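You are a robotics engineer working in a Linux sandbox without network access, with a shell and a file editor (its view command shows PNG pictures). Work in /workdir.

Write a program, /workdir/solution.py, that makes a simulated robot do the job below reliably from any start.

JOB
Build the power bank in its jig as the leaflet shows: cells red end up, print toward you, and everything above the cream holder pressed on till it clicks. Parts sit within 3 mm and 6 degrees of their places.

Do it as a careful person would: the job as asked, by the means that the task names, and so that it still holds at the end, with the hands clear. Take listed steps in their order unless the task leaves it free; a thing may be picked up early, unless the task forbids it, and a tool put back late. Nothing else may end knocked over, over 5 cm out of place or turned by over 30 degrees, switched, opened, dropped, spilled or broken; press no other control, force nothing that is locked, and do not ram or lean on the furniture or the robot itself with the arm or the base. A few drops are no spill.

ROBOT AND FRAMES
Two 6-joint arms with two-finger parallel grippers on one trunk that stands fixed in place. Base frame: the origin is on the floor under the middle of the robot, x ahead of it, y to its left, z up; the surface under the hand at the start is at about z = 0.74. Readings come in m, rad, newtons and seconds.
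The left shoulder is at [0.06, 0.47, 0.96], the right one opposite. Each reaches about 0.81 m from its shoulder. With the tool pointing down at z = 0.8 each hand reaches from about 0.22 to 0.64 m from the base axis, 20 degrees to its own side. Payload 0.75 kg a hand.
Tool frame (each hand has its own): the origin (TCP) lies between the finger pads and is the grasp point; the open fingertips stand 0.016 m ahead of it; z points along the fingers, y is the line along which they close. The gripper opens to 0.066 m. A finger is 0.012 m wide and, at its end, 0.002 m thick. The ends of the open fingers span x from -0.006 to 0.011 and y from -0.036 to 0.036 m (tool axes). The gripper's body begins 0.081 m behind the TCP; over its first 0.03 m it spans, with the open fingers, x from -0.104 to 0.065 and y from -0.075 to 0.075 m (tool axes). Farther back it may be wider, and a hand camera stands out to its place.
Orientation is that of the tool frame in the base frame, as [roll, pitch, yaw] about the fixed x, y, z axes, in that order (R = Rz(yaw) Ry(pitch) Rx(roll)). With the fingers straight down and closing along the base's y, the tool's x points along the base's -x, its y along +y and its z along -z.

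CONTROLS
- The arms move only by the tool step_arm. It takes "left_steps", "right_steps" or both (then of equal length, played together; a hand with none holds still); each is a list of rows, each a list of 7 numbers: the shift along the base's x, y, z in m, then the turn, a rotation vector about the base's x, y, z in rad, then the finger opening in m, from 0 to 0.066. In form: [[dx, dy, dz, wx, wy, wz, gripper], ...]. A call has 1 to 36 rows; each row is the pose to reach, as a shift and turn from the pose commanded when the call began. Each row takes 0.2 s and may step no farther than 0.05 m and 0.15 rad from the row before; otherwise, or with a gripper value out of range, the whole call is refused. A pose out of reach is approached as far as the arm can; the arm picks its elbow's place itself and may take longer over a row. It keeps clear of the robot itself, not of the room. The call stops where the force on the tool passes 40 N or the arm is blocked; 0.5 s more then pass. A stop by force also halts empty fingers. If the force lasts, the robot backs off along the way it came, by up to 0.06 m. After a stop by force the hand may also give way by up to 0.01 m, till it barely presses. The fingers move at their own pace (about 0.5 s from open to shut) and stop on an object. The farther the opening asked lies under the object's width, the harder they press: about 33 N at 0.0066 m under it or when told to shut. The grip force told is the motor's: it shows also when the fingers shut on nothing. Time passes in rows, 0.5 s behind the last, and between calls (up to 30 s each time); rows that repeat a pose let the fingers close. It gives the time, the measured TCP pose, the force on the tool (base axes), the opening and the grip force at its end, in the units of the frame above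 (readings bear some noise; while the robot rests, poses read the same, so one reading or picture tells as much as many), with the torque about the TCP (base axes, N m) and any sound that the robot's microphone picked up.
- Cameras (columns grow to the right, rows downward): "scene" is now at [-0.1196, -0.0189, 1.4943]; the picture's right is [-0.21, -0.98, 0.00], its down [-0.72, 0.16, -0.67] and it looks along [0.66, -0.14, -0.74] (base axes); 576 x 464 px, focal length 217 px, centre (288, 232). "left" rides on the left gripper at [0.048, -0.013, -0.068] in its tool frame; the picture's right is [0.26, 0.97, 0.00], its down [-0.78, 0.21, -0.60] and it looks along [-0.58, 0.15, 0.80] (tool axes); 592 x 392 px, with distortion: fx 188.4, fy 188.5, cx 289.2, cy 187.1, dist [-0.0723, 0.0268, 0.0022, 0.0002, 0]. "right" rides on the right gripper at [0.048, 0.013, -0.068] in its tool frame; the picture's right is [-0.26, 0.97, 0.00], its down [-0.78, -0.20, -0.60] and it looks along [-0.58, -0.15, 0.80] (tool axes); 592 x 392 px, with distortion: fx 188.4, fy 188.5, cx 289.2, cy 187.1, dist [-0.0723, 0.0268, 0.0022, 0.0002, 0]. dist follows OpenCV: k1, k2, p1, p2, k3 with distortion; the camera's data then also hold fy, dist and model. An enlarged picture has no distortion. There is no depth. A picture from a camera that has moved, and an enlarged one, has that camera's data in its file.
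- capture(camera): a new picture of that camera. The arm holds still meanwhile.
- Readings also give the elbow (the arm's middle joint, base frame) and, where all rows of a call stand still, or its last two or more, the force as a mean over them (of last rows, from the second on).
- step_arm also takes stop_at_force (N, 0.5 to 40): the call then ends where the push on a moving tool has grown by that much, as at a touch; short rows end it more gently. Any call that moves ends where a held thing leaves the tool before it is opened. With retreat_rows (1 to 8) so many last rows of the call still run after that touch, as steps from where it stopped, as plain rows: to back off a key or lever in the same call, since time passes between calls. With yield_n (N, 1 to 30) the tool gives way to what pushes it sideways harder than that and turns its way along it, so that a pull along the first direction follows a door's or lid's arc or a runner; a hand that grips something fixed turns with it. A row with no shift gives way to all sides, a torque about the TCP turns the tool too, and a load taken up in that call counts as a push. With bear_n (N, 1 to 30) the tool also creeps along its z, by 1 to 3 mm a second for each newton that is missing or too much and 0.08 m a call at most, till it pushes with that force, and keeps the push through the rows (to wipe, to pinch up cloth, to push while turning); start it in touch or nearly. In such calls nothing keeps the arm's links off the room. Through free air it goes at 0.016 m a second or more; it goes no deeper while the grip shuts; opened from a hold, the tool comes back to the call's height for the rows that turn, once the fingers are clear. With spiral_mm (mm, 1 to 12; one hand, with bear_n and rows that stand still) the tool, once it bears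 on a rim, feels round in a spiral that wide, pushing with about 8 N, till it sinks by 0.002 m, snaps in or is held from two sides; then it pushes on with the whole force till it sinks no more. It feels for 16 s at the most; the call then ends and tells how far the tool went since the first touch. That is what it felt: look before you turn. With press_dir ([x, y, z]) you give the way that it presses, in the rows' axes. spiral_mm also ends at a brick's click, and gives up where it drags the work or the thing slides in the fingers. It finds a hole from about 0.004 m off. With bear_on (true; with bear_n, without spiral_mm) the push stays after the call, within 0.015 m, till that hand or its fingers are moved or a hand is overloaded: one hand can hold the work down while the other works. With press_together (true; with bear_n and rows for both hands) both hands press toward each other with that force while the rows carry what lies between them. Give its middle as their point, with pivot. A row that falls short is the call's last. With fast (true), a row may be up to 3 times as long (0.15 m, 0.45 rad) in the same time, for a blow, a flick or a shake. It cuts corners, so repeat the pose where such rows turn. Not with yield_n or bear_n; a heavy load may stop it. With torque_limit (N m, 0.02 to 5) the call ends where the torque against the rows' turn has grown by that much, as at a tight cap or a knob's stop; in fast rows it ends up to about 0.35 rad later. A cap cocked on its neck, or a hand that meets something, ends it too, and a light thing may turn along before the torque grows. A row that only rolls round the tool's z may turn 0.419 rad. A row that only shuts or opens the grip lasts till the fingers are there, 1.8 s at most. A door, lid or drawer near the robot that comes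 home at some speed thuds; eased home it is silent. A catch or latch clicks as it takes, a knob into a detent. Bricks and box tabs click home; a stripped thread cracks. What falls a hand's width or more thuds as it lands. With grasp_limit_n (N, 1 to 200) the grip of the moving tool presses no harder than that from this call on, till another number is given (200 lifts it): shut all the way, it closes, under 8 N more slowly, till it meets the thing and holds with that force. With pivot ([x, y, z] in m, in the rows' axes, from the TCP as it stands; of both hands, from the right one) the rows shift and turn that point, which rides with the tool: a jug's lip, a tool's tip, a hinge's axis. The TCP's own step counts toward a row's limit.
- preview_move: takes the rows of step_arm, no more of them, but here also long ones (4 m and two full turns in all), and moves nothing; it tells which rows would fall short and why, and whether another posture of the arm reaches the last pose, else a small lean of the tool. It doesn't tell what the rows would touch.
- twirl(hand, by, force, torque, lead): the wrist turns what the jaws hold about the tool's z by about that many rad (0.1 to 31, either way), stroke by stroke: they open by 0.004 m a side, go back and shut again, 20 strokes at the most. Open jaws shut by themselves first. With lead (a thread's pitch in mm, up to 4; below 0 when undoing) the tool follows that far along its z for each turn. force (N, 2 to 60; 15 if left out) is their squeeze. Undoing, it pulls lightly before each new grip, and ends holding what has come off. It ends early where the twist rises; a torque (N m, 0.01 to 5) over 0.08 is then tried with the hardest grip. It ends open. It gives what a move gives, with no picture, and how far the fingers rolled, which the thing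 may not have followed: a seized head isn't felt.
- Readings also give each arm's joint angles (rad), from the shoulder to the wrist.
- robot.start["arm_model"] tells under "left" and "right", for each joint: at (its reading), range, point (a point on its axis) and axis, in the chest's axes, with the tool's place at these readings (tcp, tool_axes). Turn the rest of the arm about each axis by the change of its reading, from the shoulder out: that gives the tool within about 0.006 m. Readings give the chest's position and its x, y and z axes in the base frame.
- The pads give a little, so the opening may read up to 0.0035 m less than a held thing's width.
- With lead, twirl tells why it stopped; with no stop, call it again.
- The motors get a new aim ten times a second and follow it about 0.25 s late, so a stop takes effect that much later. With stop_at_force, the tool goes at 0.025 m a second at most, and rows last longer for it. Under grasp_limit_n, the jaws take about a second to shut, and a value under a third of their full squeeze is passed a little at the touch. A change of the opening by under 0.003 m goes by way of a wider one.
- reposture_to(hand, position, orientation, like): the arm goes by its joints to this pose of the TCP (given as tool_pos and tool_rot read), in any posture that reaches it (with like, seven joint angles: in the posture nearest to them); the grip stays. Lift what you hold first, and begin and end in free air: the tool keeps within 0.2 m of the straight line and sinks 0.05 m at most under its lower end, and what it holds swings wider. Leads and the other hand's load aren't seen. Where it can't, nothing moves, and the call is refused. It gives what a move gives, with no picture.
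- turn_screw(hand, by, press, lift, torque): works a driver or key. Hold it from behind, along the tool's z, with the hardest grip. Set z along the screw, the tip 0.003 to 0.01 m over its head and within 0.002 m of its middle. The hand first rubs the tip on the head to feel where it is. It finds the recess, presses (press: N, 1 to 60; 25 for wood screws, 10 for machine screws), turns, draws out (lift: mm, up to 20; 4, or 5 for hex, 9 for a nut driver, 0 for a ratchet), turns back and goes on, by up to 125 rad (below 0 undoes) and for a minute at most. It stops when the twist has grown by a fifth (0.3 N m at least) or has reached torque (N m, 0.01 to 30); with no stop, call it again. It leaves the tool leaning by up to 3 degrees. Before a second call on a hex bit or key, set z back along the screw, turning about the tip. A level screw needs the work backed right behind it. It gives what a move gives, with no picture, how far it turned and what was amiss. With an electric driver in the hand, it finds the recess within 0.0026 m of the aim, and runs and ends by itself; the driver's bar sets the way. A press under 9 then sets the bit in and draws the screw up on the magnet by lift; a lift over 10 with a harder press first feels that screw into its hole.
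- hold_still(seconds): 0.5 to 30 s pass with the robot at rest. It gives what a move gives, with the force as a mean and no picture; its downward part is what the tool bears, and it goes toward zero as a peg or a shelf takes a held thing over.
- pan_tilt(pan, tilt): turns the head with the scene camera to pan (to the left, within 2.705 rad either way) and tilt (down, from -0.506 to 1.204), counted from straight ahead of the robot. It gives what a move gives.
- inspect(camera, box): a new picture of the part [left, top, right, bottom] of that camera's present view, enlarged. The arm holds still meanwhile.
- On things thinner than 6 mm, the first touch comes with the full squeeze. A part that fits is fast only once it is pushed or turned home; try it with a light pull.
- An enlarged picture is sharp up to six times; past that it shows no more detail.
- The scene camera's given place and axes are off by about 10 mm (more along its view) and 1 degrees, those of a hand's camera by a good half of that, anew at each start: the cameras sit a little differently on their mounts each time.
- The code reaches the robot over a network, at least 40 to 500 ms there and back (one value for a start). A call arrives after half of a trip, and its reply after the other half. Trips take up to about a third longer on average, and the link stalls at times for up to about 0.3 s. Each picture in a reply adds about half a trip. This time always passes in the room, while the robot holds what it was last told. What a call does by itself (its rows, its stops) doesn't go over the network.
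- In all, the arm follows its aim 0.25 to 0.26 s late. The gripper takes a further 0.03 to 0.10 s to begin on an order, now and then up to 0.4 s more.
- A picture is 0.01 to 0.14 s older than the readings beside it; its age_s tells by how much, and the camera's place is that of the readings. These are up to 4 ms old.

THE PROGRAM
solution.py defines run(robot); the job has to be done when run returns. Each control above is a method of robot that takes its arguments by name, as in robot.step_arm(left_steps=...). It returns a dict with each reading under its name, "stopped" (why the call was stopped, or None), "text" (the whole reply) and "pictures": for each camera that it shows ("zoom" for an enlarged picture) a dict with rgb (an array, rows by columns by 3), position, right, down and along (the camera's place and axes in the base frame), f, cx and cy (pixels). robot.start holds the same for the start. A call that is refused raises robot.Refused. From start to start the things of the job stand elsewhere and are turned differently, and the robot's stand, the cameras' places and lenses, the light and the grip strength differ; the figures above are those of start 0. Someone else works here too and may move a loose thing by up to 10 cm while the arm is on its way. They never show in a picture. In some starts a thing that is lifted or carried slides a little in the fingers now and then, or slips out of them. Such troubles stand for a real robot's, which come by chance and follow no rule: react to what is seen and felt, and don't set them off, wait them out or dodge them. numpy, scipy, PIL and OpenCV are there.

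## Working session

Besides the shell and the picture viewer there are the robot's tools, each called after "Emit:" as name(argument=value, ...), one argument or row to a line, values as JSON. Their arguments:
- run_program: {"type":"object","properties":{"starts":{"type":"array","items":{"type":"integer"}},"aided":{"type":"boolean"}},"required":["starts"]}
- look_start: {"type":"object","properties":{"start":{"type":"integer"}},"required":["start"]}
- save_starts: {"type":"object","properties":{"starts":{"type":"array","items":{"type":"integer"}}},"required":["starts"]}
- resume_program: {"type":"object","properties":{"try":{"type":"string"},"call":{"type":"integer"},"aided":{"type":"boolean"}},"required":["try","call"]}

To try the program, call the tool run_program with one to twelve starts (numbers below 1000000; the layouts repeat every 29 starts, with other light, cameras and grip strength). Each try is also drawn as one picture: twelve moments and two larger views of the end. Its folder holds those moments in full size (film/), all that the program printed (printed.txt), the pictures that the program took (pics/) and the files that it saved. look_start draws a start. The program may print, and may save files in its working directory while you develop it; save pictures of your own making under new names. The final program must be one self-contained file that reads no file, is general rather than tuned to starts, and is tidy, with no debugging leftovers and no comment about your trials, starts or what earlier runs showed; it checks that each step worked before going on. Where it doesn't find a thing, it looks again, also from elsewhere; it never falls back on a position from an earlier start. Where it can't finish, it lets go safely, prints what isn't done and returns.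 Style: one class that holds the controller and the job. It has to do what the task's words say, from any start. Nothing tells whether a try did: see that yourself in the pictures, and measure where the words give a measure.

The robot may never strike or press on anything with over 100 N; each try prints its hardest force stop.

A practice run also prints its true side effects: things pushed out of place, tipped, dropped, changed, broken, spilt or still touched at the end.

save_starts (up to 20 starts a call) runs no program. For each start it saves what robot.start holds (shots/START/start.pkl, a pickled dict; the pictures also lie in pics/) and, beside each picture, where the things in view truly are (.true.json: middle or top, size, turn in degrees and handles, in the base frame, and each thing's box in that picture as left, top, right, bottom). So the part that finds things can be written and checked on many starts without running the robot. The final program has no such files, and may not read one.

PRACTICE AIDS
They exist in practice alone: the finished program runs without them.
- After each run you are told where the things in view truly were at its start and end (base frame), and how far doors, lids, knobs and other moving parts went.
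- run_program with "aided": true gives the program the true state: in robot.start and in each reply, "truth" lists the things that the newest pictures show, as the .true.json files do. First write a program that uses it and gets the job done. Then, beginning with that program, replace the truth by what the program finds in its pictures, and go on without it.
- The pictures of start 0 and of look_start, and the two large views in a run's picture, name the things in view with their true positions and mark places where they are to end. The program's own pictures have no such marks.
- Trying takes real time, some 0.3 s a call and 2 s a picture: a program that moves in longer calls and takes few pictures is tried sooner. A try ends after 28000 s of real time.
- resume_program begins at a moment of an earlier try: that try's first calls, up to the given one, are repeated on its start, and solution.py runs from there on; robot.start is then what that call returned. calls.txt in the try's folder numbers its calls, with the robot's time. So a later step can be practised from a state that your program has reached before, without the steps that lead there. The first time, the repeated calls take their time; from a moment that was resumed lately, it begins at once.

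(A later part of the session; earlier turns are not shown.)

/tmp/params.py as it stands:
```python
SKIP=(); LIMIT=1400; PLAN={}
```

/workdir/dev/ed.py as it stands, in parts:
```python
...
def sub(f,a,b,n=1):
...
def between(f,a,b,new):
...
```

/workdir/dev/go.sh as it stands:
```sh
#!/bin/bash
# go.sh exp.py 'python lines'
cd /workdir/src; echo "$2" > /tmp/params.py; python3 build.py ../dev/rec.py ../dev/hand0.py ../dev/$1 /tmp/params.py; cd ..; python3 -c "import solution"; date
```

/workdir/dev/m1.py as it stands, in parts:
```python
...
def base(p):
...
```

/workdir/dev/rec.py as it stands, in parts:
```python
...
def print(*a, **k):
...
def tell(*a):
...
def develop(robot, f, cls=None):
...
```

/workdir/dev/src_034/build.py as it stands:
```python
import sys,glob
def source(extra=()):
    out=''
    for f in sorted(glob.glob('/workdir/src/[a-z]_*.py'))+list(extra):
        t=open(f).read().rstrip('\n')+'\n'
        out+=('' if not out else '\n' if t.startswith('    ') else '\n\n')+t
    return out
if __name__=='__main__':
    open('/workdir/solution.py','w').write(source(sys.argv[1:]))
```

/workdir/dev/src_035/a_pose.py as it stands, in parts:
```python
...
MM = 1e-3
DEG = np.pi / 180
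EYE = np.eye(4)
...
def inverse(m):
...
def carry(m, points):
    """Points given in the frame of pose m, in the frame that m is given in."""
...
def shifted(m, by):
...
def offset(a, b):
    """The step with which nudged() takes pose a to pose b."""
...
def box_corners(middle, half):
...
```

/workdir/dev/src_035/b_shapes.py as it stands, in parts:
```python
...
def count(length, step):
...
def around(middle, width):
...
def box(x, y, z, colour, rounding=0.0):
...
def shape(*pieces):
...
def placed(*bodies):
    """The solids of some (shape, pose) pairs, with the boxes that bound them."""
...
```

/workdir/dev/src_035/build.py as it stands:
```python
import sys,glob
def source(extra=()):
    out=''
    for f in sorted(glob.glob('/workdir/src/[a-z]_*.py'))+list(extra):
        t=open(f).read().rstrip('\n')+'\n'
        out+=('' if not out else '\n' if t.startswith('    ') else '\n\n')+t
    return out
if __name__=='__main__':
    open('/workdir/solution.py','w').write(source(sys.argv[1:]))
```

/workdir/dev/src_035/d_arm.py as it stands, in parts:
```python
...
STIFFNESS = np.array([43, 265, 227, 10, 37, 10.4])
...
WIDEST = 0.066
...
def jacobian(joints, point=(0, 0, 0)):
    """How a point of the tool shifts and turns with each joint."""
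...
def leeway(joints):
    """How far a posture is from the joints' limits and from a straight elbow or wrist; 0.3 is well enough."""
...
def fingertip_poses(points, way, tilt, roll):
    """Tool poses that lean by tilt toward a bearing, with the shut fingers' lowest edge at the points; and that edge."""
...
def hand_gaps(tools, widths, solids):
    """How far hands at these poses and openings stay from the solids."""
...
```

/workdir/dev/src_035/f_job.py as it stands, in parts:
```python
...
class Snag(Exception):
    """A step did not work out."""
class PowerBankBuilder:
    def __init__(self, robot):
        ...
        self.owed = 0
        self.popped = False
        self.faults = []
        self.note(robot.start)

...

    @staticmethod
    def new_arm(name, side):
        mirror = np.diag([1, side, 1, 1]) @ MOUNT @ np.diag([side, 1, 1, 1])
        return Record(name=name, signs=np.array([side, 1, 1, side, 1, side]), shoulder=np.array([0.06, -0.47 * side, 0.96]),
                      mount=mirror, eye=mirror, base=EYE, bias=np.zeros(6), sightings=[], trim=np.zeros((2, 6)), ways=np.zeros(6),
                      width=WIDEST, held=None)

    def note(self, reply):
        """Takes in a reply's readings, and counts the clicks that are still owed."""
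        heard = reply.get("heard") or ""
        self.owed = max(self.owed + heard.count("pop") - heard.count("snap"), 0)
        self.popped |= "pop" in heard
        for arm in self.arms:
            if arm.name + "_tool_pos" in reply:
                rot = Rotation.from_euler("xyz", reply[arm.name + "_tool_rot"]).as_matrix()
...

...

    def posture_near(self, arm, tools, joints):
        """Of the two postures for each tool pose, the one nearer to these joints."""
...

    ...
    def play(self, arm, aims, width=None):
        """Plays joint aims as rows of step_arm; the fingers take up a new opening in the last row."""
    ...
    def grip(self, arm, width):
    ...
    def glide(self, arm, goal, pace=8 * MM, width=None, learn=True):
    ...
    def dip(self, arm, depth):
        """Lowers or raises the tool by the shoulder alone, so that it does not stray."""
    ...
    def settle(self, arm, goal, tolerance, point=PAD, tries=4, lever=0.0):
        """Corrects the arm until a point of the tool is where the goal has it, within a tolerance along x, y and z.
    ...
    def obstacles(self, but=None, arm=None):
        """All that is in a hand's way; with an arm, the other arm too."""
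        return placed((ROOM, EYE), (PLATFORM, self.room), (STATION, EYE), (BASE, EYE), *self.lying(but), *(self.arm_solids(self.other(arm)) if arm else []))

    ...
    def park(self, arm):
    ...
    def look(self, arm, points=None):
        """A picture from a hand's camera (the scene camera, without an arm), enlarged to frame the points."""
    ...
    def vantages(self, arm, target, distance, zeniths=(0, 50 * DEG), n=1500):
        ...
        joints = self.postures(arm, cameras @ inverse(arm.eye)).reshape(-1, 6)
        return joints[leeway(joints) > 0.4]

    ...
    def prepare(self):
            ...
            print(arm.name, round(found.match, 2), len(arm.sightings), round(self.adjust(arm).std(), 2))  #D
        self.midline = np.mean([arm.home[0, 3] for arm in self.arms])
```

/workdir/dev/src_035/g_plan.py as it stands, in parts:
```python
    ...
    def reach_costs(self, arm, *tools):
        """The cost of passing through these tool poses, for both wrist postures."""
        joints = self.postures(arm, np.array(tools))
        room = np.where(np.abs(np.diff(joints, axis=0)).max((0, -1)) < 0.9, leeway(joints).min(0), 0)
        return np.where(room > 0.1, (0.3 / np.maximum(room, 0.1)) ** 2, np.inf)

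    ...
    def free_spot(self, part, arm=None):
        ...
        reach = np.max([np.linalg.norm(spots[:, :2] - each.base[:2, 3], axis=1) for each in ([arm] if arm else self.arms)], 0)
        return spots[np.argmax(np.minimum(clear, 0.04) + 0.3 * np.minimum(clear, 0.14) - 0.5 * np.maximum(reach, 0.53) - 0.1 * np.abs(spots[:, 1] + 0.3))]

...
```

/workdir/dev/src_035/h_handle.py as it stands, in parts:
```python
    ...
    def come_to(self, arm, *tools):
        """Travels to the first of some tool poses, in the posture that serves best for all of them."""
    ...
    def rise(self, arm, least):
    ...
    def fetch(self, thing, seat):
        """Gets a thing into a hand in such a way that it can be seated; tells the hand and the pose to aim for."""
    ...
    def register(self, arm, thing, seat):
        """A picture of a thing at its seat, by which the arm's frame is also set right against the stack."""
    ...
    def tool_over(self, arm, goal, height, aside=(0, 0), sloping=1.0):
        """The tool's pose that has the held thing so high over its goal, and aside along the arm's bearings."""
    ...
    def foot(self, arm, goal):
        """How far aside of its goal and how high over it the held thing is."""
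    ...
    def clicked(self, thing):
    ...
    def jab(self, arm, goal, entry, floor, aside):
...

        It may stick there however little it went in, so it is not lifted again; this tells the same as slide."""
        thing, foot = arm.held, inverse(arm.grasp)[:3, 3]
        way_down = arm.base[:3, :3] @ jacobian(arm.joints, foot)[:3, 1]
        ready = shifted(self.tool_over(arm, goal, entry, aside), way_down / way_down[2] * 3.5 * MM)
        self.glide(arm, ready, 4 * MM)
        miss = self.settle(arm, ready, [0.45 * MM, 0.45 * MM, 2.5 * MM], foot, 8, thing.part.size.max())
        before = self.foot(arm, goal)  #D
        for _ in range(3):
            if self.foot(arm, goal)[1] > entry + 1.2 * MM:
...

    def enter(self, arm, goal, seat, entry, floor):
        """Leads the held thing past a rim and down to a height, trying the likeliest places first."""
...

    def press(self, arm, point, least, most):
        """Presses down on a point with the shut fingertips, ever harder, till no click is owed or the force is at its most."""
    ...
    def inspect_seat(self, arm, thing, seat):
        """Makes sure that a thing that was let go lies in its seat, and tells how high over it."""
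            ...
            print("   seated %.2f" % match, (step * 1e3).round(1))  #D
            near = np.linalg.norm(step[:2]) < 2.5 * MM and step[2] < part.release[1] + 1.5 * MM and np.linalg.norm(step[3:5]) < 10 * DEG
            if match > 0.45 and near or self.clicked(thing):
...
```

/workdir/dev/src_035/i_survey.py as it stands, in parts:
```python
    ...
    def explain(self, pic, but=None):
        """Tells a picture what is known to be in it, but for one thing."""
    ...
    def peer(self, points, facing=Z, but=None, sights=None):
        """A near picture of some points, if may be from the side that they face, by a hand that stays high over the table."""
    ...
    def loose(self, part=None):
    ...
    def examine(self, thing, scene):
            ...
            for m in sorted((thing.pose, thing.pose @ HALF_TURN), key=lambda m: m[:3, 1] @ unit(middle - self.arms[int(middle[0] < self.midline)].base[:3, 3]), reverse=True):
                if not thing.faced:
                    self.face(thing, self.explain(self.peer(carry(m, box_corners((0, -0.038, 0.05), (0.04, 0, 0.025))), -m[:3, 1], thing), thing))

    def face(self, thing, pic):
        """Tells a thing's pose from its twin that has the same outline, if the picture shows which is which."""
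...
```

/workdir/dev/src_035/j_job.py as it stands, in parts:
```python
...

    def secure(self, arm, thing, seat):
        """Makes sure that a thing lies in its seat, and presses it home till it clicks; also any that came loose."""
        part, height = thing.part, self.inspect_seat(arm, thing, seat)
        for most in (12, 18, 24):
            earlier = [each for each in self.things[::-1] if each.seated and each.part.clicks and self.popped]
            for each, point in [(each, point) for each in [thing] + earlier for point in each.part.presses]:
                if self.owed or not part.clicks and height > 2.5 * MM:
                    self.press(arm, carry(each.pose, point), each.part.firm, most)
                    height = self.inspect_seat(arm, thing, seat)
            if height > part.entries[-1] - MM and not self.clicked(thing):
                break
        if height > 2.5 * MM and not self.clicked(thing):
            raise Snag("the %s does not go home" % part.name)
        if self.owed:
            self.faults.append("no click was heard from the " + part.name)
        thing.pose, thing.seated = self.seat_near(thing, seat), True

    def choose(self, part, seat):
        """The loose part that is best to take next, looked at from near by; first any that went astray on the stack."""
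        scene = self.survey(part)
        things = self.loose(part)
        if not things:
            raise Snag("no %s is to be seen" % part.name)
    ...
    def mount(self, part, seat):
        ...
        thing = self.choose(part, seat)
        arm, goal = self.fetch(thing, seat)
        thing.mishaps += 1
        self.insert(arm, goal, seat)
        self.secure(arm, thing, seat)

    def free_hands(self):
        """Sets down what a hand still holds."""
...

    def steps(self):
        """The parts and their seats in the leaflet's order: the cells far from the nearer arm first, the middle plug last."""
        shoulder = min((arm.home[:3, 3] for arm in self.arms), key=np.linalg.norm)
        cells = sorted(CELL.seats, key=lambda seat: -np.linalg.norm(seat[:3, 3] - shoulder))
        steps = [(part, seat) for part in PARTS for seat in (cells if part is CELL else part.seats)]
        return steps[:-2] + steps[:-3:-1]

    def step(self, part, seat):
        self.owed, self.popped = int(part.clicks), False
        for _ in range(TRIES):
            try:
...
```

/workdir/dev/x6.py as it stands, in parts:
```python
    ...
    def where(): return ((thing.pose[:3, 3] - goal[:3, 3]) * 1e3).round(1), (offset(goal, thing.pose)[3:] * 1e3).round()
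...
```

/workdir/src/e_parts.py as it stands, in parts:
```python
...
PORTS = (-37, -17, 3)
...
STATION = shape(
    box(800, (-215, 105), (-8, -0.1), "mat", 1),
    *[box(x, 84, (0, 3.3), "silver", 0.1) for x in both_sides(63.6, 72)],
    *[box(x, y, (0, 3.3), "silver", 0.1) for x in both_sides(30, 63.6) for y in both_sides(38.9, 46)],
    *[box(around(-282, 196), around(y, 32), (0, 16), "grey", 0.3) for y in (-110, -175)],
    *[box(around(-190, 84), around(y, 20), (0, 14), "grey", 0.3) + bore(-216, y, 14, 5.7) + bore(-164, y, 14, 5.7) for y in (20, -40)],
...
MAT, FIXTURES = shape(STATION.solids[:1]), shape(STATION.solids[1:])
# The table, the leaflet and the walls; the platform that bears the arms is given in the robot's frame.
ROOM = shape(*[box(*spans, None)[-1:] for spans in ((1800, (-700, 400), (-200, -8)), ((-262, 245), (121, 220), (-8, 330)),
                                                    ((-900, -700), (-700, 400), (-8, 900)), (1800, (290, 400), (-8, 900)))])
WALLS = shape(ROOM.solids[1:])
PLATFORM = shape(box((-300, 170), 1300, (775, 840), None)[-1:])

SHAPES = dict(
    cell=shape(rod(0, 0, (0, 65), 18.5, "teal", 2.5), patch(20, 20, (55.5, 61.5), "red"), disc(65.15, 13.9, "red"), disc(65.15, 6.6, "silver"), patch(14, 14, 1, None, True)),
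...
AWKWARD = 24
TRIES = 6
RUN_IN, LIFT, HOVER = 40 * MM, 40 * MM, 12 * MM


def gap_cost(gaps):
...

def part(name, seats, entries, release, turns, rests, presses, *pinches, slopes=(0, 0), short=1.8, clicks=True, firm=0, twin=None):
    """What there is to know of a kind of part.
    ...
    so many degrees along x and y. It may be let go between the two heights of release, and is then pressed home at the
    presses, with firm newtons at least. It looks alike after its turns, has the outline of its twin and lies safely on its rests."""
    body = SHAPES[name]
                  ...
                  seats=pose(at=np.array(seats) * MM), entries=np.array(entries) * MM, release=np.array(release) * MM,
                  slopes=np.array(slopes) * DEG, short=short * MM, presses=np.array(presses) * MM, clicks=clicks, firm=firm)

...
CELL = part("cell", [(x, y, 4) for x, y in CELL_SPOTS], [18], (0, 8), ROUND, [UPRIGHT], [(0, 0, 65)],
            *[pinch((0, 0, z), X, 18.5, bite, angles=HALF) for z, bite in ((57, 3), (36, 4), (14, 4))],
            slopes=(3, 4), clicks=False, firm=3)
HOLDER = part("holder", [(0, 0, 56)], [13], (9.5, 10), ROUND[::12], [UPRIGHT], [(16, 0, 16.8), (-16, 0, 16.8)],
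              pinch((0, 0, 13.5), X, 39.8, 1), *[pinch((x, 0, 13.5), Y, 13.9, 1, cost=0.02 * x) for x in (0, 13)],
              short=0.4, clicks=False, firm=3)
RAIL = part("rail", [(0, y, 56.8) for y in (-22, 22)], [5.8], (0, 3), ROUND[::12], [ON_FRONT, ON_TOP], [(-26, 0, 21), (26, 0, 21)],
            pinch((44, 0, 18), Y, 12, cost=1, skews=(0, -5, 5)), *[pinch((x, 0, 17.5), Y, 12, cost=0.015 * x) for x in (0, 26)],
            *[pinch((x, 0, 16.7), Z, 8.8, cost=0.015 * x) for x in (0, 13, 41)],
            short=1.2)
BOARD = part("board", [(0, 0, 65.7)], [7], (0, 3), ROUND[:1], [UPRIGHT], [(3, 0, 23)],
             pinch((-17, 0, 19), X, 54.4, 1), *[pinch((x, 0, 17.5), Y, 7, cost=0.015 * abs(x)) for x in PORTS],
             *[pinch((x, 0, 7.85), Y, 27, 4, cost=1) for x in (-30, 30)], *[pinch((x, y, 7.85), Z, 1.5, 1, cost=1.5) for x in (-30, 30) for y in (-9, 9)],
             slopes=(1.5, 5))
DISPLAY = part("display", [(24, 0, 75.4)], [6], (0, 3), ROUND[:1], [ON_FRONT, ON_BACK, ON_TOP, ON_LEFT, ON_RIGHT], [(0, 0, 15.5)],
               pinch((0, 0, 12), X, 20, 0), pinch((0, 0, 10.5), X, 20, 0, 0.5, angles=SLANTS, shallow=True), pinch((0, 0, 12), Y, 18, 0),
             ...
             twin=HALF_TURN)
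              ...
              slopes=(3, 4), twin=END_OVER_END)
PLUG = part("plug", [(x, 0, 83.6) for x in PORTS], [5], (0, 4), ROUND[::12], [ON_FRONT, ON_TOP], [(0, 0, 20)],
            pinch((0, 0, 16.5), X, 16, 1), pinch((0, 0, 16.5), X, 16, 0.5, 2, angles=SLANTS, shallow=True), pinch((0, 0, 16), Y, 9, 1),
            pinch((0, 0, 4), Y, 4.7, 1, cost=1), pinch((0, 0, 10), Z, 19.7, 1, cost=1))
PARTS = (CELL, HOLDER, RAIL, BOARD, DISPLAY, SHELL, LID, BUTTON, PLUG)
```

```bash
cd /workdir/dev; cat ed.py; cat ideal.py; cat hand0.py | head -30; cat > /tmp/e.py <<'EOF'
from ed import *
# --- body keep-out
sub('e_parts.py', '''PLATFORM = shape(box((-300, 170), 1300, (775, 840), None)[-1:])
''', '''PLATFORM = shape(box((-300, 170), 1300, (775, 840), None)[-1:])
BODY = shape(box((-300, 188), 1300, (700, 850), None)[-1:], *[box((-30, 150), around(y, 180), (700, 1000), None)[-1:] for y in (-470, 470)])
''')
sub('e_parts.py', "# The table, the leaflet and the walls; the platform that bears the arms is given in the robot's frame.", "# The table, the leaflet and the walls; in the robot's frame, the platform that bears the arms and the room that the robot keeps round it.")
sub('f_job.py', "placed((ROOM, EYE), (PLATFORM, self.room), (STATION, EYE)", "placed((ROOM, EYE), (BODY, self.room), (STATION, EYE)")
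sub('f_job.py', "width=WIDEST, held=None)", "width=WIDEST, held=None, declined=np.zeros((0, 6)))")
sub('f_job.py', '''        self.popped = False
''', '''        self.popped = 0
        self.built = []
''')
sub('f_job.py', '''        """Takes in a reply's readings, and counts the clicks that are still owed."""''', '''        """Takes in a reply's readings, and counts the clicks that are still owed and how often something came loose meanwhile."""''')
sub('f_job.py', '''        self.popped |= "pop" in heard
''', '''        self.popped = self.popped + heard.count("pop") if self.owed else 0
''')
sub('f_job.py', '''        for arm in self.arms:
            if arm.held and arm.opening < 0.6''', '''        if short:
            mover.declined = np.vstack([mover.declined, aim])
        for arm in self.arms:
            if arm.held and arm.opening < 0.6''')
sub('f_job.py', '''    def posture_near(self''', '''    @staticmethod
    def freedom(arm, joints):
        """The leeway of postures; there is none near one that the arm fell short of."""
        return np.where((np.abs(joints[..., None, :] - arm.declined).max(-1) < 0.25).any(-1), 0, leeway(joints))

    def posture_near(self''')
sub('f_job.py', "return joints[leeway(joints) > 0.4]", "return joints[self.freedom(arm, joints) > 0.4]")
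sub('g_plan.py', "< 0.9, leeway(joints).min(0), 0)", "< 0.9, self.freedom(arm, joints).min(0), 0)")
sub('g_plan.py', "- 0.5 * np.maximum(reach, 0.53) - 0.1", "- 0.5 * np.abs(reach - np.clip(reach, 0.32, 0.53)) - 0.1")
sub('f_job.py', '''        self.midline = np.mean([arm.home[0, 3] for arm in self.arms])''', '''        self.midline = np.mean([arm.home[0, 3] for arm in self.arms])
        self.nearer = self.arms[int(self.midline > 0)]''')
sub('i_survey.py', '''                if not thing.faced:
                    self.face(thing, self.explain(self.peer(carry(m, box_corners((0, -0.038, 0.05), (0.04, 0, 0.025))), -m[:3, 1], thing), thing))
''', '''                if not thing.faced:
                    with suppress(Snag):
                        self.face(thing, self.explain(self.peer(carry(m, box_corners((0, -0.038, 0.05), (0.04, 0, 0.025))), -m[:3, 1], thing), thing))
''')
# --- pressing
sub('f_job.py', '''    @staticmethod
    def give(arm, point):
        """By how much the joints' aims change for each newton with which a point of the tool is to bear down."""
        return -jacobian(arm.joints, point)[2] / STIFFNESS
''', '''    def alight(self, arm, tool, point, tolerance, lever=0.0):
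        """Lands a point of the tool where a pose has it, over the last stretch by the shoulder alone."""
        way_down = arm.base[:3, :3] @ jacobian(arm.joints, point)[:3, 1]
        ready = shifted(tool, way_down / way_down[2] * 3.7 * MM)
        self.glide(arm, ready, 4 * MM)
        miss = self.settle(arm, ready, [tolerance, tolerance, 2.5 * MM], point, 8, lever)
        before = carry(self.tool(arm), point) - carry(tool, point)  #D
        for _ in range(3):
            height = (carry(self.tool(arm), point) - carry(tool, point))[2]
            if height > 1.2 * MM:
                self.dip(arm, height + 1.5 * MM)
        print("   alight", self.robot.n, round(miss, 1), (before * 1e3).round(1), ((carry(self.tool(arm), point) - carry(tool, point)) * 1e3).round(1))  #D

    def bear_down(self, arm, point, most, enough):
        """Bears down with a point of the tool, ever harder up to a force, till that is enough or something comes loose."""
        touching, give, popped = arm.aim, -jacobian(arm.joints, point)[2] / STIFFNESS, self.popped
        start = carry(self.tool(arm), point)  #D
        for force in np.linspace(0, most, 7)[1:]:
            if self.popped <= popped and not enough(force):
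                reply = self.play(arm, [touching + give * (force - most / 12), touching + give * force])
                print("    F %.1f" % force, ((carry(self.tool(arm), point) - start) * 1e3).round(1), reply[arm.name + "_force"])  #D
        self.play(arm, np.linspace(arm.aim, touching, 4)[1:])
''')
between('h_handle.py', '''        thing, foot = arm.held, inverse(arm.grasp)[:3, 3]
        way_down''', '''    def enter(self''', '''        thing, foot = arm.held, inverse(arm.grasp)[:3, 3]
        self.alight(arm, self.tool_over(arm, goal, entry, aside), foot, 0.45 * MM, thing.part.size.max())
        self.bear_down(arm, foot, bearable(thing.part, goal[:3, 3]), lambda _: self.clicked(thing) or self.foot(arm, goal)[1] < floor)
        print("   jab", self.robot.n, (np.r_[self.foot(arm, goal)] * 1e3).round(1), (offset(goal, thing.pose)[3:] * 1e3).round())  #D
        return True, None

''')
between('h_handle.py', '''    def press(self''', '''    @staticmethod
    def seat_near''', '''    def press(self, arm, thing, point, boldness):
        """Presses on a point of a thing with the shut fingertips till no click is owed, unless the point is covered."""
        part, point = thing.part, carry(thing.pose, point)
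        tilt, way, roll = np.mgrid[25:66:8, -40:41:10, 0:360:90].reshape(3, -1) * DEG
        tools, tips = fingertip_poses(point, way + np.arctan2(*(point - arm.base[:3, 3])[1::-1]), tilt, roll)
        costs = self.reach_costs(arm, shifted(tools, 0.015 * Z), shifted(tools, -4 * MM * Z)).min(-1) + 0.3 * (1 - np.cos(roll))
        costs += gap_cost(hand_gaps(shifted(tools, 4 * MM * Z), 0, self.obstacles(arm=arm))) + 2 * np.abs(tilt - (0 if part is LID else self.press_tilt))
        if np.isfinite(costs.min()):
            tool, tip = tools[costs.argmin()], tips[costs.argmin()]
            self.rise(arm, 0.015)
            self.grip(arm, 0)
            self.come_to(arm, shifted(tool, 0.015 * Z), tool)
            self.register(arm, thing, thing.pose)
            print("   press", part.name, (point * 1e3).round(), "tilt %.0f roll %.0f" % (tilt[costs.argmin()] / DEG, roll[costs.argmin()] / DEG))  #D
            self.alight(arm, tool, tip, 0.8 * MM)
            self.bear_down(arm, tip, boldness * bearable(part, point), lambda force: force > part.forces[0] and not self.owed)
            self.dip(arm, -0.02)

''')
sub('f_job.py', '''        self.built = []
''', '''        self.built = []
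        self.press_tilt = 0
''')
sub('h_handle.py', "step[2] < part.release[1] + 1.5 * MM and np", "step[2] < part.deepest and np")
sub('e_parts.py', "clicks=True, firm=0, twin=None)", "clicks=True, forces=(0, 12), twin=None)")
sub('e_parts.py', "presses, with firm newtons at least.", "presses, with a force between the two forces.")
sub('e_parts.py', "clicks=clicks, firm=firm)", "clicks=clicks, forces=forces,\n                  deepest=min(release[1] + 1.5, entries[-1] - 0.6) * MM)")
sub('e_parts.py', "firm=3", "forces=(4, 12)", 2)
sub('e_parts.py', "firm=18", "forces=(18, 18)")
sub('e_parts.py', '''PLUG = part("plug", [(x, 0, 83.6) for x in PORTS]''', '''PLUG = part("plug", [(PORTS[i], 0, 83.6) for i in (2, 0, 1)]''')
sub('e_parts.py', '''PARTS = (CELL, HOLDER, RAIL, BOARD, DISPLAY, SHELL, LID, BUTTON, PLUG)
''', '''PARTS = (CELL, HOLDER, RAIL, BOARD, DISPLAY, SHELL, LID, BUTTON, PLUG)


def bearable(part, point):
    """How hard a seated part may be pressed at a point; what rides on the board must not lever it off its header."""
    return min(part.forces[1], LEVERAGE / max(abs(point[0]), MM)) if part in (DISPLAY, BUTTON, PLUG) else part.forces[1]
''')
sub('e_parts.py', '''TRIES = 6
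''', '''TRIES = 6
LEVERAGE, BOLDNESS = 0.25, (1, 1.15, 1.5)
''')
between('j_job.py', '''    def secure(self''', '''    def choose(self''', '''    def secure(self, arm, thing, seat):
        """Makes sure that a thing lies in its seat, and presses it home."""
        part, height = thing.part, self.inspect_seat(arm, thing, seat)
        for boldness in BOLDNESS:
            for point in part.presses:
                if not self.clicked(thing) and (height > PROUD or part.clicks and not self.popped):
                    self.press(arm, thing, point, boldness)
                    height = self.inspect_seat(arm, thing, seat)
        if height > PROUD + 0.5 * MM and not self.clicked(thing):
            raise Snag("the %s does not go home" % part.name)
        thing.pose, thing.seated = self.seat_near(thing, seat), True
        self.built.append(thing)

    def mend(self, boldness=1.0):
        """Presses on the seated parts, the latest first, till those that came loose have clicked again."""
        for thing in self.built[::-1]:
            for point in thing.part.presses:
                if self.owed and thing.part.clicks:
                    with suppress(Snag):
                        self.press(self.nearer, thing, point, boldness)

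''')
sub('e_parts.py', "RUN_IN, LIFT, HOVER = 40 * MM, 40 * MM, 12 * MM", "RUN_IN, LIFT, HOVER, PROUD = 40 * MM, 40 * MM, 12 * MM, 2 * MM")
sub('j_job.py', '''        arm, goal = self.fetch(thing, seat)
        thing.mishaps += 1
''', '''        try:
            arm, goal = self.fetch(thing, seat)
        finally:
            thing.mishaps += 1
''')
sub('j_job.py', '''        self.secure(arm, thing, seat)
''', '''        self.secure(arm, thing, seat)
        self.mend()
''')
between('j_job.py', '''    def steps(self''', '''    def step(self''', '''    def steps(self):
        """The parts and their seats in the leaflet's order; of the cells, those far from the nearer arm come first."""
        cells = sorted(CELL.seats, key=lambda seat: -np.linalg.norm(seat[:3, 3] - self.nearer.home[:3, 3]))
        return [(part, seat) for part in PARTS for seat in (cells if part is CELL else part.seats)]

''')
sub('j_job.py', '''        self.owed, self.popped = int(part.clicks), False
''', '''        self.owed += part.clicks
        for arm in self.arms:
            arm.declined = arm.declined[:0]
''')
EOF
./py /tmp/e.py; head -20 ../src/a_pose.py
```

```text
import os
os.chdir('/workdir/src')
def sub(f,a,b,n=1):
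    s=open(f).read(); assert s.count(a)>=1,(f,a); open(f,'w').write(s.replace(a,b) if n==0 else s.replace(a,b,n))
def between(f,a,b,new):
    s=open(f).read(); i=s.index(a); j=s.index(b,i+1) if b else len(s); open(f,'w').write(s[:i]+new+s[j:])
"""ideal.py [-v] starts... : the planner on surveyed layouts with a perfect robot"""
from sv import *
import _sol, time, traceback, os, builtins
VERB='-v' in sys.argv
if not VERB: _sol.print=lambda *a,**k:None
def layout(s):
    runs=[r for r in ('029_start%d'%s,'028_start%d'%s) if os.path.exists('/workdir/runs/'+r)]
    job=job_from(runs[0]+'/final.pkl'); S=to_station(runs[0])
    if s==3: job.things=[t for t in job.things if np.linalg.norm(t.pose[:2,3]-[.312,-.087])>.02]+[mk(PLUG,257,112,-8,20)]
    if s==11: job.things.append(mk(PLUG,205,-115,0,40))
    for t in job.things:
        if t.part is CELL and t.pose[2,2]<-.9: t.pose=pose(at=np.r_[t.pose[:2,3],0])
    for o in truths(runs[0]):
        part=KIND[NAMES[o['name']]]; c=carry(S,np.array(o['centre']))
        if not any(t.part is part and np.linalg.norm(carry(t.pose,part.middle)-c)<.02 for t in job.things):
            R=turn(Z*(o['yaw']+90)*DEG)@turn(X*o['tilt']*DEG); job.things.append(Record(part=part,pose=pose(R,c-R@part.middle),mishaps=0,seated=False,faced=True))
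    for t in job.things:
        t.faced=True
        if t.part is SHELL and t.pose[2,2]>.999: t.pose=shifted(t.pose,Z*((ground(carry(t.pose,t.part.points))-carry(t.pose,t.part.points)[:,2]).max()))
    return job
def mk(part,x,y,z,yaw): return Record(part=part,pose=pose(turn(Z*yaw*DEG),np.array([x,y,z])*MM),mishaps=0,seated=False,faced=True)
_sol.locate=lambda body,start,pic,cover,tries=0: Record(pose=start,seems=start,match=1.0,seen=99,cover=cover)
class Bot:
    n=0
    class Refused(Exception): pass
class Ideal(PowerBankBuilder):
    def lead(self,arm,joints,ways): return np.zeros(6)
    def trace(self,*a): pass
    def moved(self,arm,j):
        self.robot.n+=1; arm.joints=arm.aim=np.array(j)
        if arm.held:
            arm.held.pose=self.tool(arm)@inverse(arm.grasp)
        return {'stopped':None,arm.name+'_force':0}
    def play(self,arm,aims,width=None):
        if width is not None: arm.width=width; arm.opening=max(width,self.pending if width==0 else 0)
        return self.moved(arm,aims[-1])
    def swing(self,arm,joints,splits=2): self.moved(arm,joints)
    def look(self,arm,points=None):
        self.robot.n+=1; return Record(hands=[],pose=EYE,blockers=None)
    def face(self,*a): pass
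    def survey(self,part):
        for a in self.arms: self.park(a)
        self.robot.n+=3; return []
    def examine(self,thing,scene): self.robot.n+=4
    def grasp(self,arm,thing,pick,*a):
        self.pending=pick.width; self.acts.append(('T' if self.other(arm).held else 'P')+arm.name[0]+('' if thing.part is self.now else '('+thing.part.name+')')+('%.0f'%pick.cost if pick.cost>12 else '')+('~%.0f'%(np.linalg.norm(offset(pick.aim,pick.grasp)[3:])/DEG) if not np.allclose(pick.aim,pick.grasp) else ''))
        try: return super().grasp(arm,thing,pick,*a)
        finally: self.pending=0
    def set_down(self,arm,goal,*a):
        self.acts.append('R'+('' if arm.held.part is self.now else '('+arm.held.part.name+')')); return super().set_down(arm,goal,*a)
    def insert(self,arm,goal,seat):
        c=self.seat_costs(arm,arm.held.part,seat,arm.grasp[None],np.array([arm.grip_width]),self.obstacles())[1].min()
        self.acts.append('I%.0f'%c); thing=arm.held; super().insert(arm,goal,seat); thing.pose=seat
    def rake(self,thing,stroke):
        self.acts.append('RAKE%s%.0f'%(stroke.arm.name[0],stroke.cost)); super().rake(thing,stroke)
        a,b=carry(stroke.first,PAD),carry(stroke.last,PAD); c=carry(thing.pose,thing.part.middle); d=(b-a)*(1-.015/np.linalg.norm(b-a)); h=a+.015*unit(b-a)
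        if thing.part.size[0]>.05 and np.linalg.norm((h-c)[:2])>.015:
            tail=c-unit((h-c)*[1,1,0])*.03; ang=np.arctan2(*(h+d-tail)[1::-1])-np.arctan2(*(h-tail)[1::-1]); R=turn(Z*ang)
            thing.pose=shifted(pose(R,h-R@h),d)@thing.pose
        else: thing.pose=shifted(thing.pose,d)
        self.things.append(thing)
    def press(self,*a):
        super().press(*a[:2],0,3); self.owed=0
    def inspect_seat(self,*a): self.robot.n+=1; return 0
def evaluate(s,only=None):
    job=layout(s); job.__class__=Ideal; job.robot=Bot(); job.owed=0; job.popped=False; job.last_seen={}; job.faults=[]; job.pending=0; out=[]; t0=time.time()
    for part,seat in job.steps():
        job.acts=[]; job.now=part; job.owed=int(part.clicks)
        if only and part.name not in only: ok=False
        else:
            if VERB: print('==',part.name)
            n=len(out); 
            for _ in range(3):
                try: job.mount(part,seat); ok=True; break
                except Snag as e:
                    ok=False
                    if 'drawn' not in str(e): job.acts.append('!!%s!!'%e); break
            out.append(part.name[:2]+':'+''.join(a+',' for a in job.acts)[:-1])
        if not ok:
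            t=next((a.held for a in job.arms if a.held),None) or min(job.loose(part),key=lambda t:-t.pose[0,3])
            for a in job.arms: a.held=None; job.moved(a,PARKED); a.base=a.home
            t.pose=seat; t.seated=True
    print(s,'calls',job.robot.n,'cpu %.0f'%(time.time()-t0),' '.join(out),flush=True)
if __name__=='__main__':
    only=[a for a in sys.argv[1:] if a in KIND]
    for s in [int(a) for a in sys.argv[1:] if a.isdigit()] or range(19): evaluate(s,only)
def new_thing(part, m): return Record(part=part, pose=m, mishaps=0, seated=False)
def rough0(job):
    def at(part, x, y, z, yaw, rest=UPRIGHT):
        m = pose(turn(Z * np.pi / 2), (-0.065, -0.6225, -0.748)) @ pose(turn(Z * yaw * DEG), (x, y, z)) @ rest
        return new_thing(part, m @ pose(at=-part.middle))
    T = [at(CELL, *c, 0) for c in ((.448,.295,.7805),(.448,.243,.7805),(.448,.191,.7805),(.374,.163,.7725),(.546,.315,.7805),(.513,.243,.7805),(.513,.191,.7805),(.513,.139,.7805))]
    T += [at(HOLDER,.653,.305,.762,123), at(RAIL,.599,.088,.7605,-146), at(RAIL,.41,.046,.754,97,ON_FRONT), at(BOARD,.5,.022,.7605,-90), at(DISPLAY,.501,-.138,.756,88),
          at(SHELL,.594,-.244,.792,44), at(LID,.376,-.318,.755,83), at(BUTTON,.453,-.2,.755,0), at(PLUG,.575,-.335,.758,0), at(PLUG,.535,.07,.758,0), at(PLUG,.33,-.17,.7445,0,ON_FRONT)]
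    return T
"""Builds the power bank in its jig."""
from types import SimpleNamespace as Record

import cv2
import numpy as np
from scipy.optimize import least_squares
from scipy.spatial import ConvexHull
from scipy.spatial.transform import Rotation

MM = 1e-3
DEG = np.pi / 180
EYE = np.eye(4)
X, Y, Z = np.eye(3)


# ---------------------------------------------------------------- poses
# Poses are 4 x 4 matrices; most helpers also take stacks of them.

def unit(v):
    v = np.asarray(v, float)
```

```bash
cd /workdir/dev; cat > /tmp/e.py <<'EOF'
from ed import *
sub('a_pose.py', "from types import", "from contextlib import suppress\nfrom types import")
sub('j_job.py', "        self.owed += part.clicks\n", "        self.popped, self.owed = self.owed, self.owed + part.clicks\n")
sub('e_parts.py', "clicks=True, forces=(0, 12), twin=None)", "clicks=True, force=12, firm=0.0, twin=None)")
sub('e_parts.py', "presses, with a force between the two forces.", "presses, with the force at most and the share firm of it at least.")
sub('e_parts.py', "forces=forces,", "force=force, firm=firm,")
sub('e_parts.py', "forces=(4, 12)", "firm=0.35", 2)
sub('e_parts.py', "forces=(18, 18)", "force=18, firm=1")
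sub('e_parts.py', "part.forces[1]", "part.force", 0)
sub('h_handle.py', "lambda force: force > part.forces[0] and not self.owed)", "lambda share: share > part.firm and not self.owed)")
sub('f_job.py', '''        for force in np.linspace(0, most, 7)[1:]:
            if self.popped <= popped and not enough(force):
                reply = self.play(arm, [touching + give * (force - most / 12), touching + give * force])
                print("    F %.1f" % force,''', '''        for shares in np.arange(1, 13).reshape(6, 2) / 12:
            if self.popped <= popped and not enough(shares[-1]):
                reply = self.play(arm, touching + np.outer(most * shares, give))
                print("    F %.1f" % (most * shares[-1]),''')
EOF
./py /tmp/e.py
python3 - <<'EOF'
s=open('/workdir/dev/ideal.py').read()
s=s.replace('''        super().press(*a[:2],0,3); self.owed=0''','''        self.owed=0; super().press(*a)''')
s=s.replace("job.popped=False;","job.popped=0; job.built=[]; job.press_tilt=55*DEG; job.nearer=job.arms[int(job.midline>0)]; [setattr(a,'declined',np.zeros((0,6))) for a in job.arms];")
s=s.replace("    def inspect_seat(self,*a)","    def register(self,arm,thing,seat): return self.look(arm)\n    def inspect_seat(self,*a)")
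open('/workdir/dev/ideal.py','w').write(s)
EOF
cat sv.py | head -40; cd ../src; python3 build.py; cd ../dev; (time ./py ideal.py 0 9) 2>&1 | tail -20
```

```text
from vw import *
NAMES={'teal battery cell':'cell','cream cell holder':'holder','red contact rail':'rail','green charge board':'board','white charge display':'display','grey case shell':'shell','black case lid':'lid','orange button cap':'button','white dust plug':'plug'}
def truths(run,upto=10**9):
    """true things in the base frame, as first told"""
    L,V=load(run); T=[]
    for e in L:
        for t in e.get('truth',[]) if e['n']<=upto else []:
            if t['name'] in NAMES and not any(o['name']==t['name'] and np.linalg.norm(np.subtract(o['centre'],t['centre']))<.004 for o in T): T.append(dict(t,n=e['n']))
    return T
def to_station(run):
    y=0.035 if run.endswith('start9') else -0.065
    return pose(turn(Z*np.pi/2),(y,-0.6225,-0.748))
0 calls 936 cpu 89 ce:Pr,I5 ce:Pl,R,Pr,I2 ce:Pl,R,Pr,I1 ce:Pl,I4 ce:Pl,R,Pr,I3 ce:Pl,R,Pr,I1 ce:Pl,R,Pr,I2 ce:Pl,R,Pr,I2 ho:Pl,R,Pr,I3 ra:Pl,Tr,I2 ra:Pl27~30,Tr15,I9 bo:Pr,Tl,Tr,I1 di:Pr19,Tl19,Tr15,I11 sh:Pr,R,Pr,I2 li:Pr,I3 bu:Pr,I6 pl:Pr,I4 pl:Pr,Tl,Tr,I2 pl:RAKEl-7,Pr17,I15
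9 calls 692 cpu 57 ce:Pl12,I12 ce:Pl,I5 ce:Pl,I3 ce:Pl,I1 ce:Pl,I2 ce:Pl,I1 ce:Pl,I1 ce:Pl,I4 ho:Pl12,I10 ra:Pl,Tr,!!there is no free way for the right arm!! ra:Pl22,Tr20,Tl17,I12 bo:Pl,Tr,Tl,I1 di:!!there is no way to take the display!! sh:Pr,R,Pl,I3 li:RAKEr-8,!!there is no way to take the lid!! bu:Pr13,I10 pl:Pl,I9 pl:Pr18,R,Pl,I5 pl:Pr28,R,Pl18,I12

real	2m29.252s
user	2m10.667s
sys	0m17.699s
```

```bash
cd /workdir/dev; cat > x10.py <<'EOF'
START = int(os.getcwd().split('start')[-1]) if 'start' in os.getcwd() else -1
def exp(job):
    job.press_tilt = (55 if START in HIGH else 0) * DEG
    job.prepare()
    report, failed = [], 0
    for part, seat in job.steps():
        n = job.robot.n
        print('==', part.name, (seat[:3, 3] * 1e3).round(), 'call', n, 'real %.0f' % (time.time() - job.robot.t0), 'owed', job.owed)
        ok = job.step(part, seat)
        report.append('%s%s:%d' % (part.name[:2], '' if ok else '-FAILED', job.robot.n - n))
        failed += not ok
        if failed or job.robot.n > LIMIT: break
    tell(' '.join(report), 'owed', job.owed)
    for arm in job.arms: job.park(arm)
    job.look(None, box_corners((0, 0, .05), (.08, .05, .06)))
    if failed or not EXTRA: return
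    job.mend()
    out = []
    for which, tilt in [(-4, 55), (-4, 0), (-2, 0), (-2, 55)][::1 if START % 2 else -1]:
        if job.owed: break
        thing = job.built[which]
        print('== EXTRA', thing.part.name, tilt, 'call', job.robot.n)
        job.press_tilt, thing.part.firm = tilt * DEG, 1
        job.press(job.nearer, thing, thing.part.presses[0], 1.7)
        thing.part.firm, o = 0, job.owed
        job.mend()
        out.append((thing.part.name, tilt, o, job.owed))
    tell(out)
    for arm in job.arms: job.park(arm)
    job.look(None, box_corners((0, 0, .05), (.08, .05, .06)))
def run(robot): develop(robot, exp)
EOF
./go.sh x10.py "LIMIT=1500; EXTRA=True; HIGH=(0,4,6,11,15,17)"; cp -r ../src src_036
```

```text
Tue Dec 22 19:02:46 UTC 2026
```

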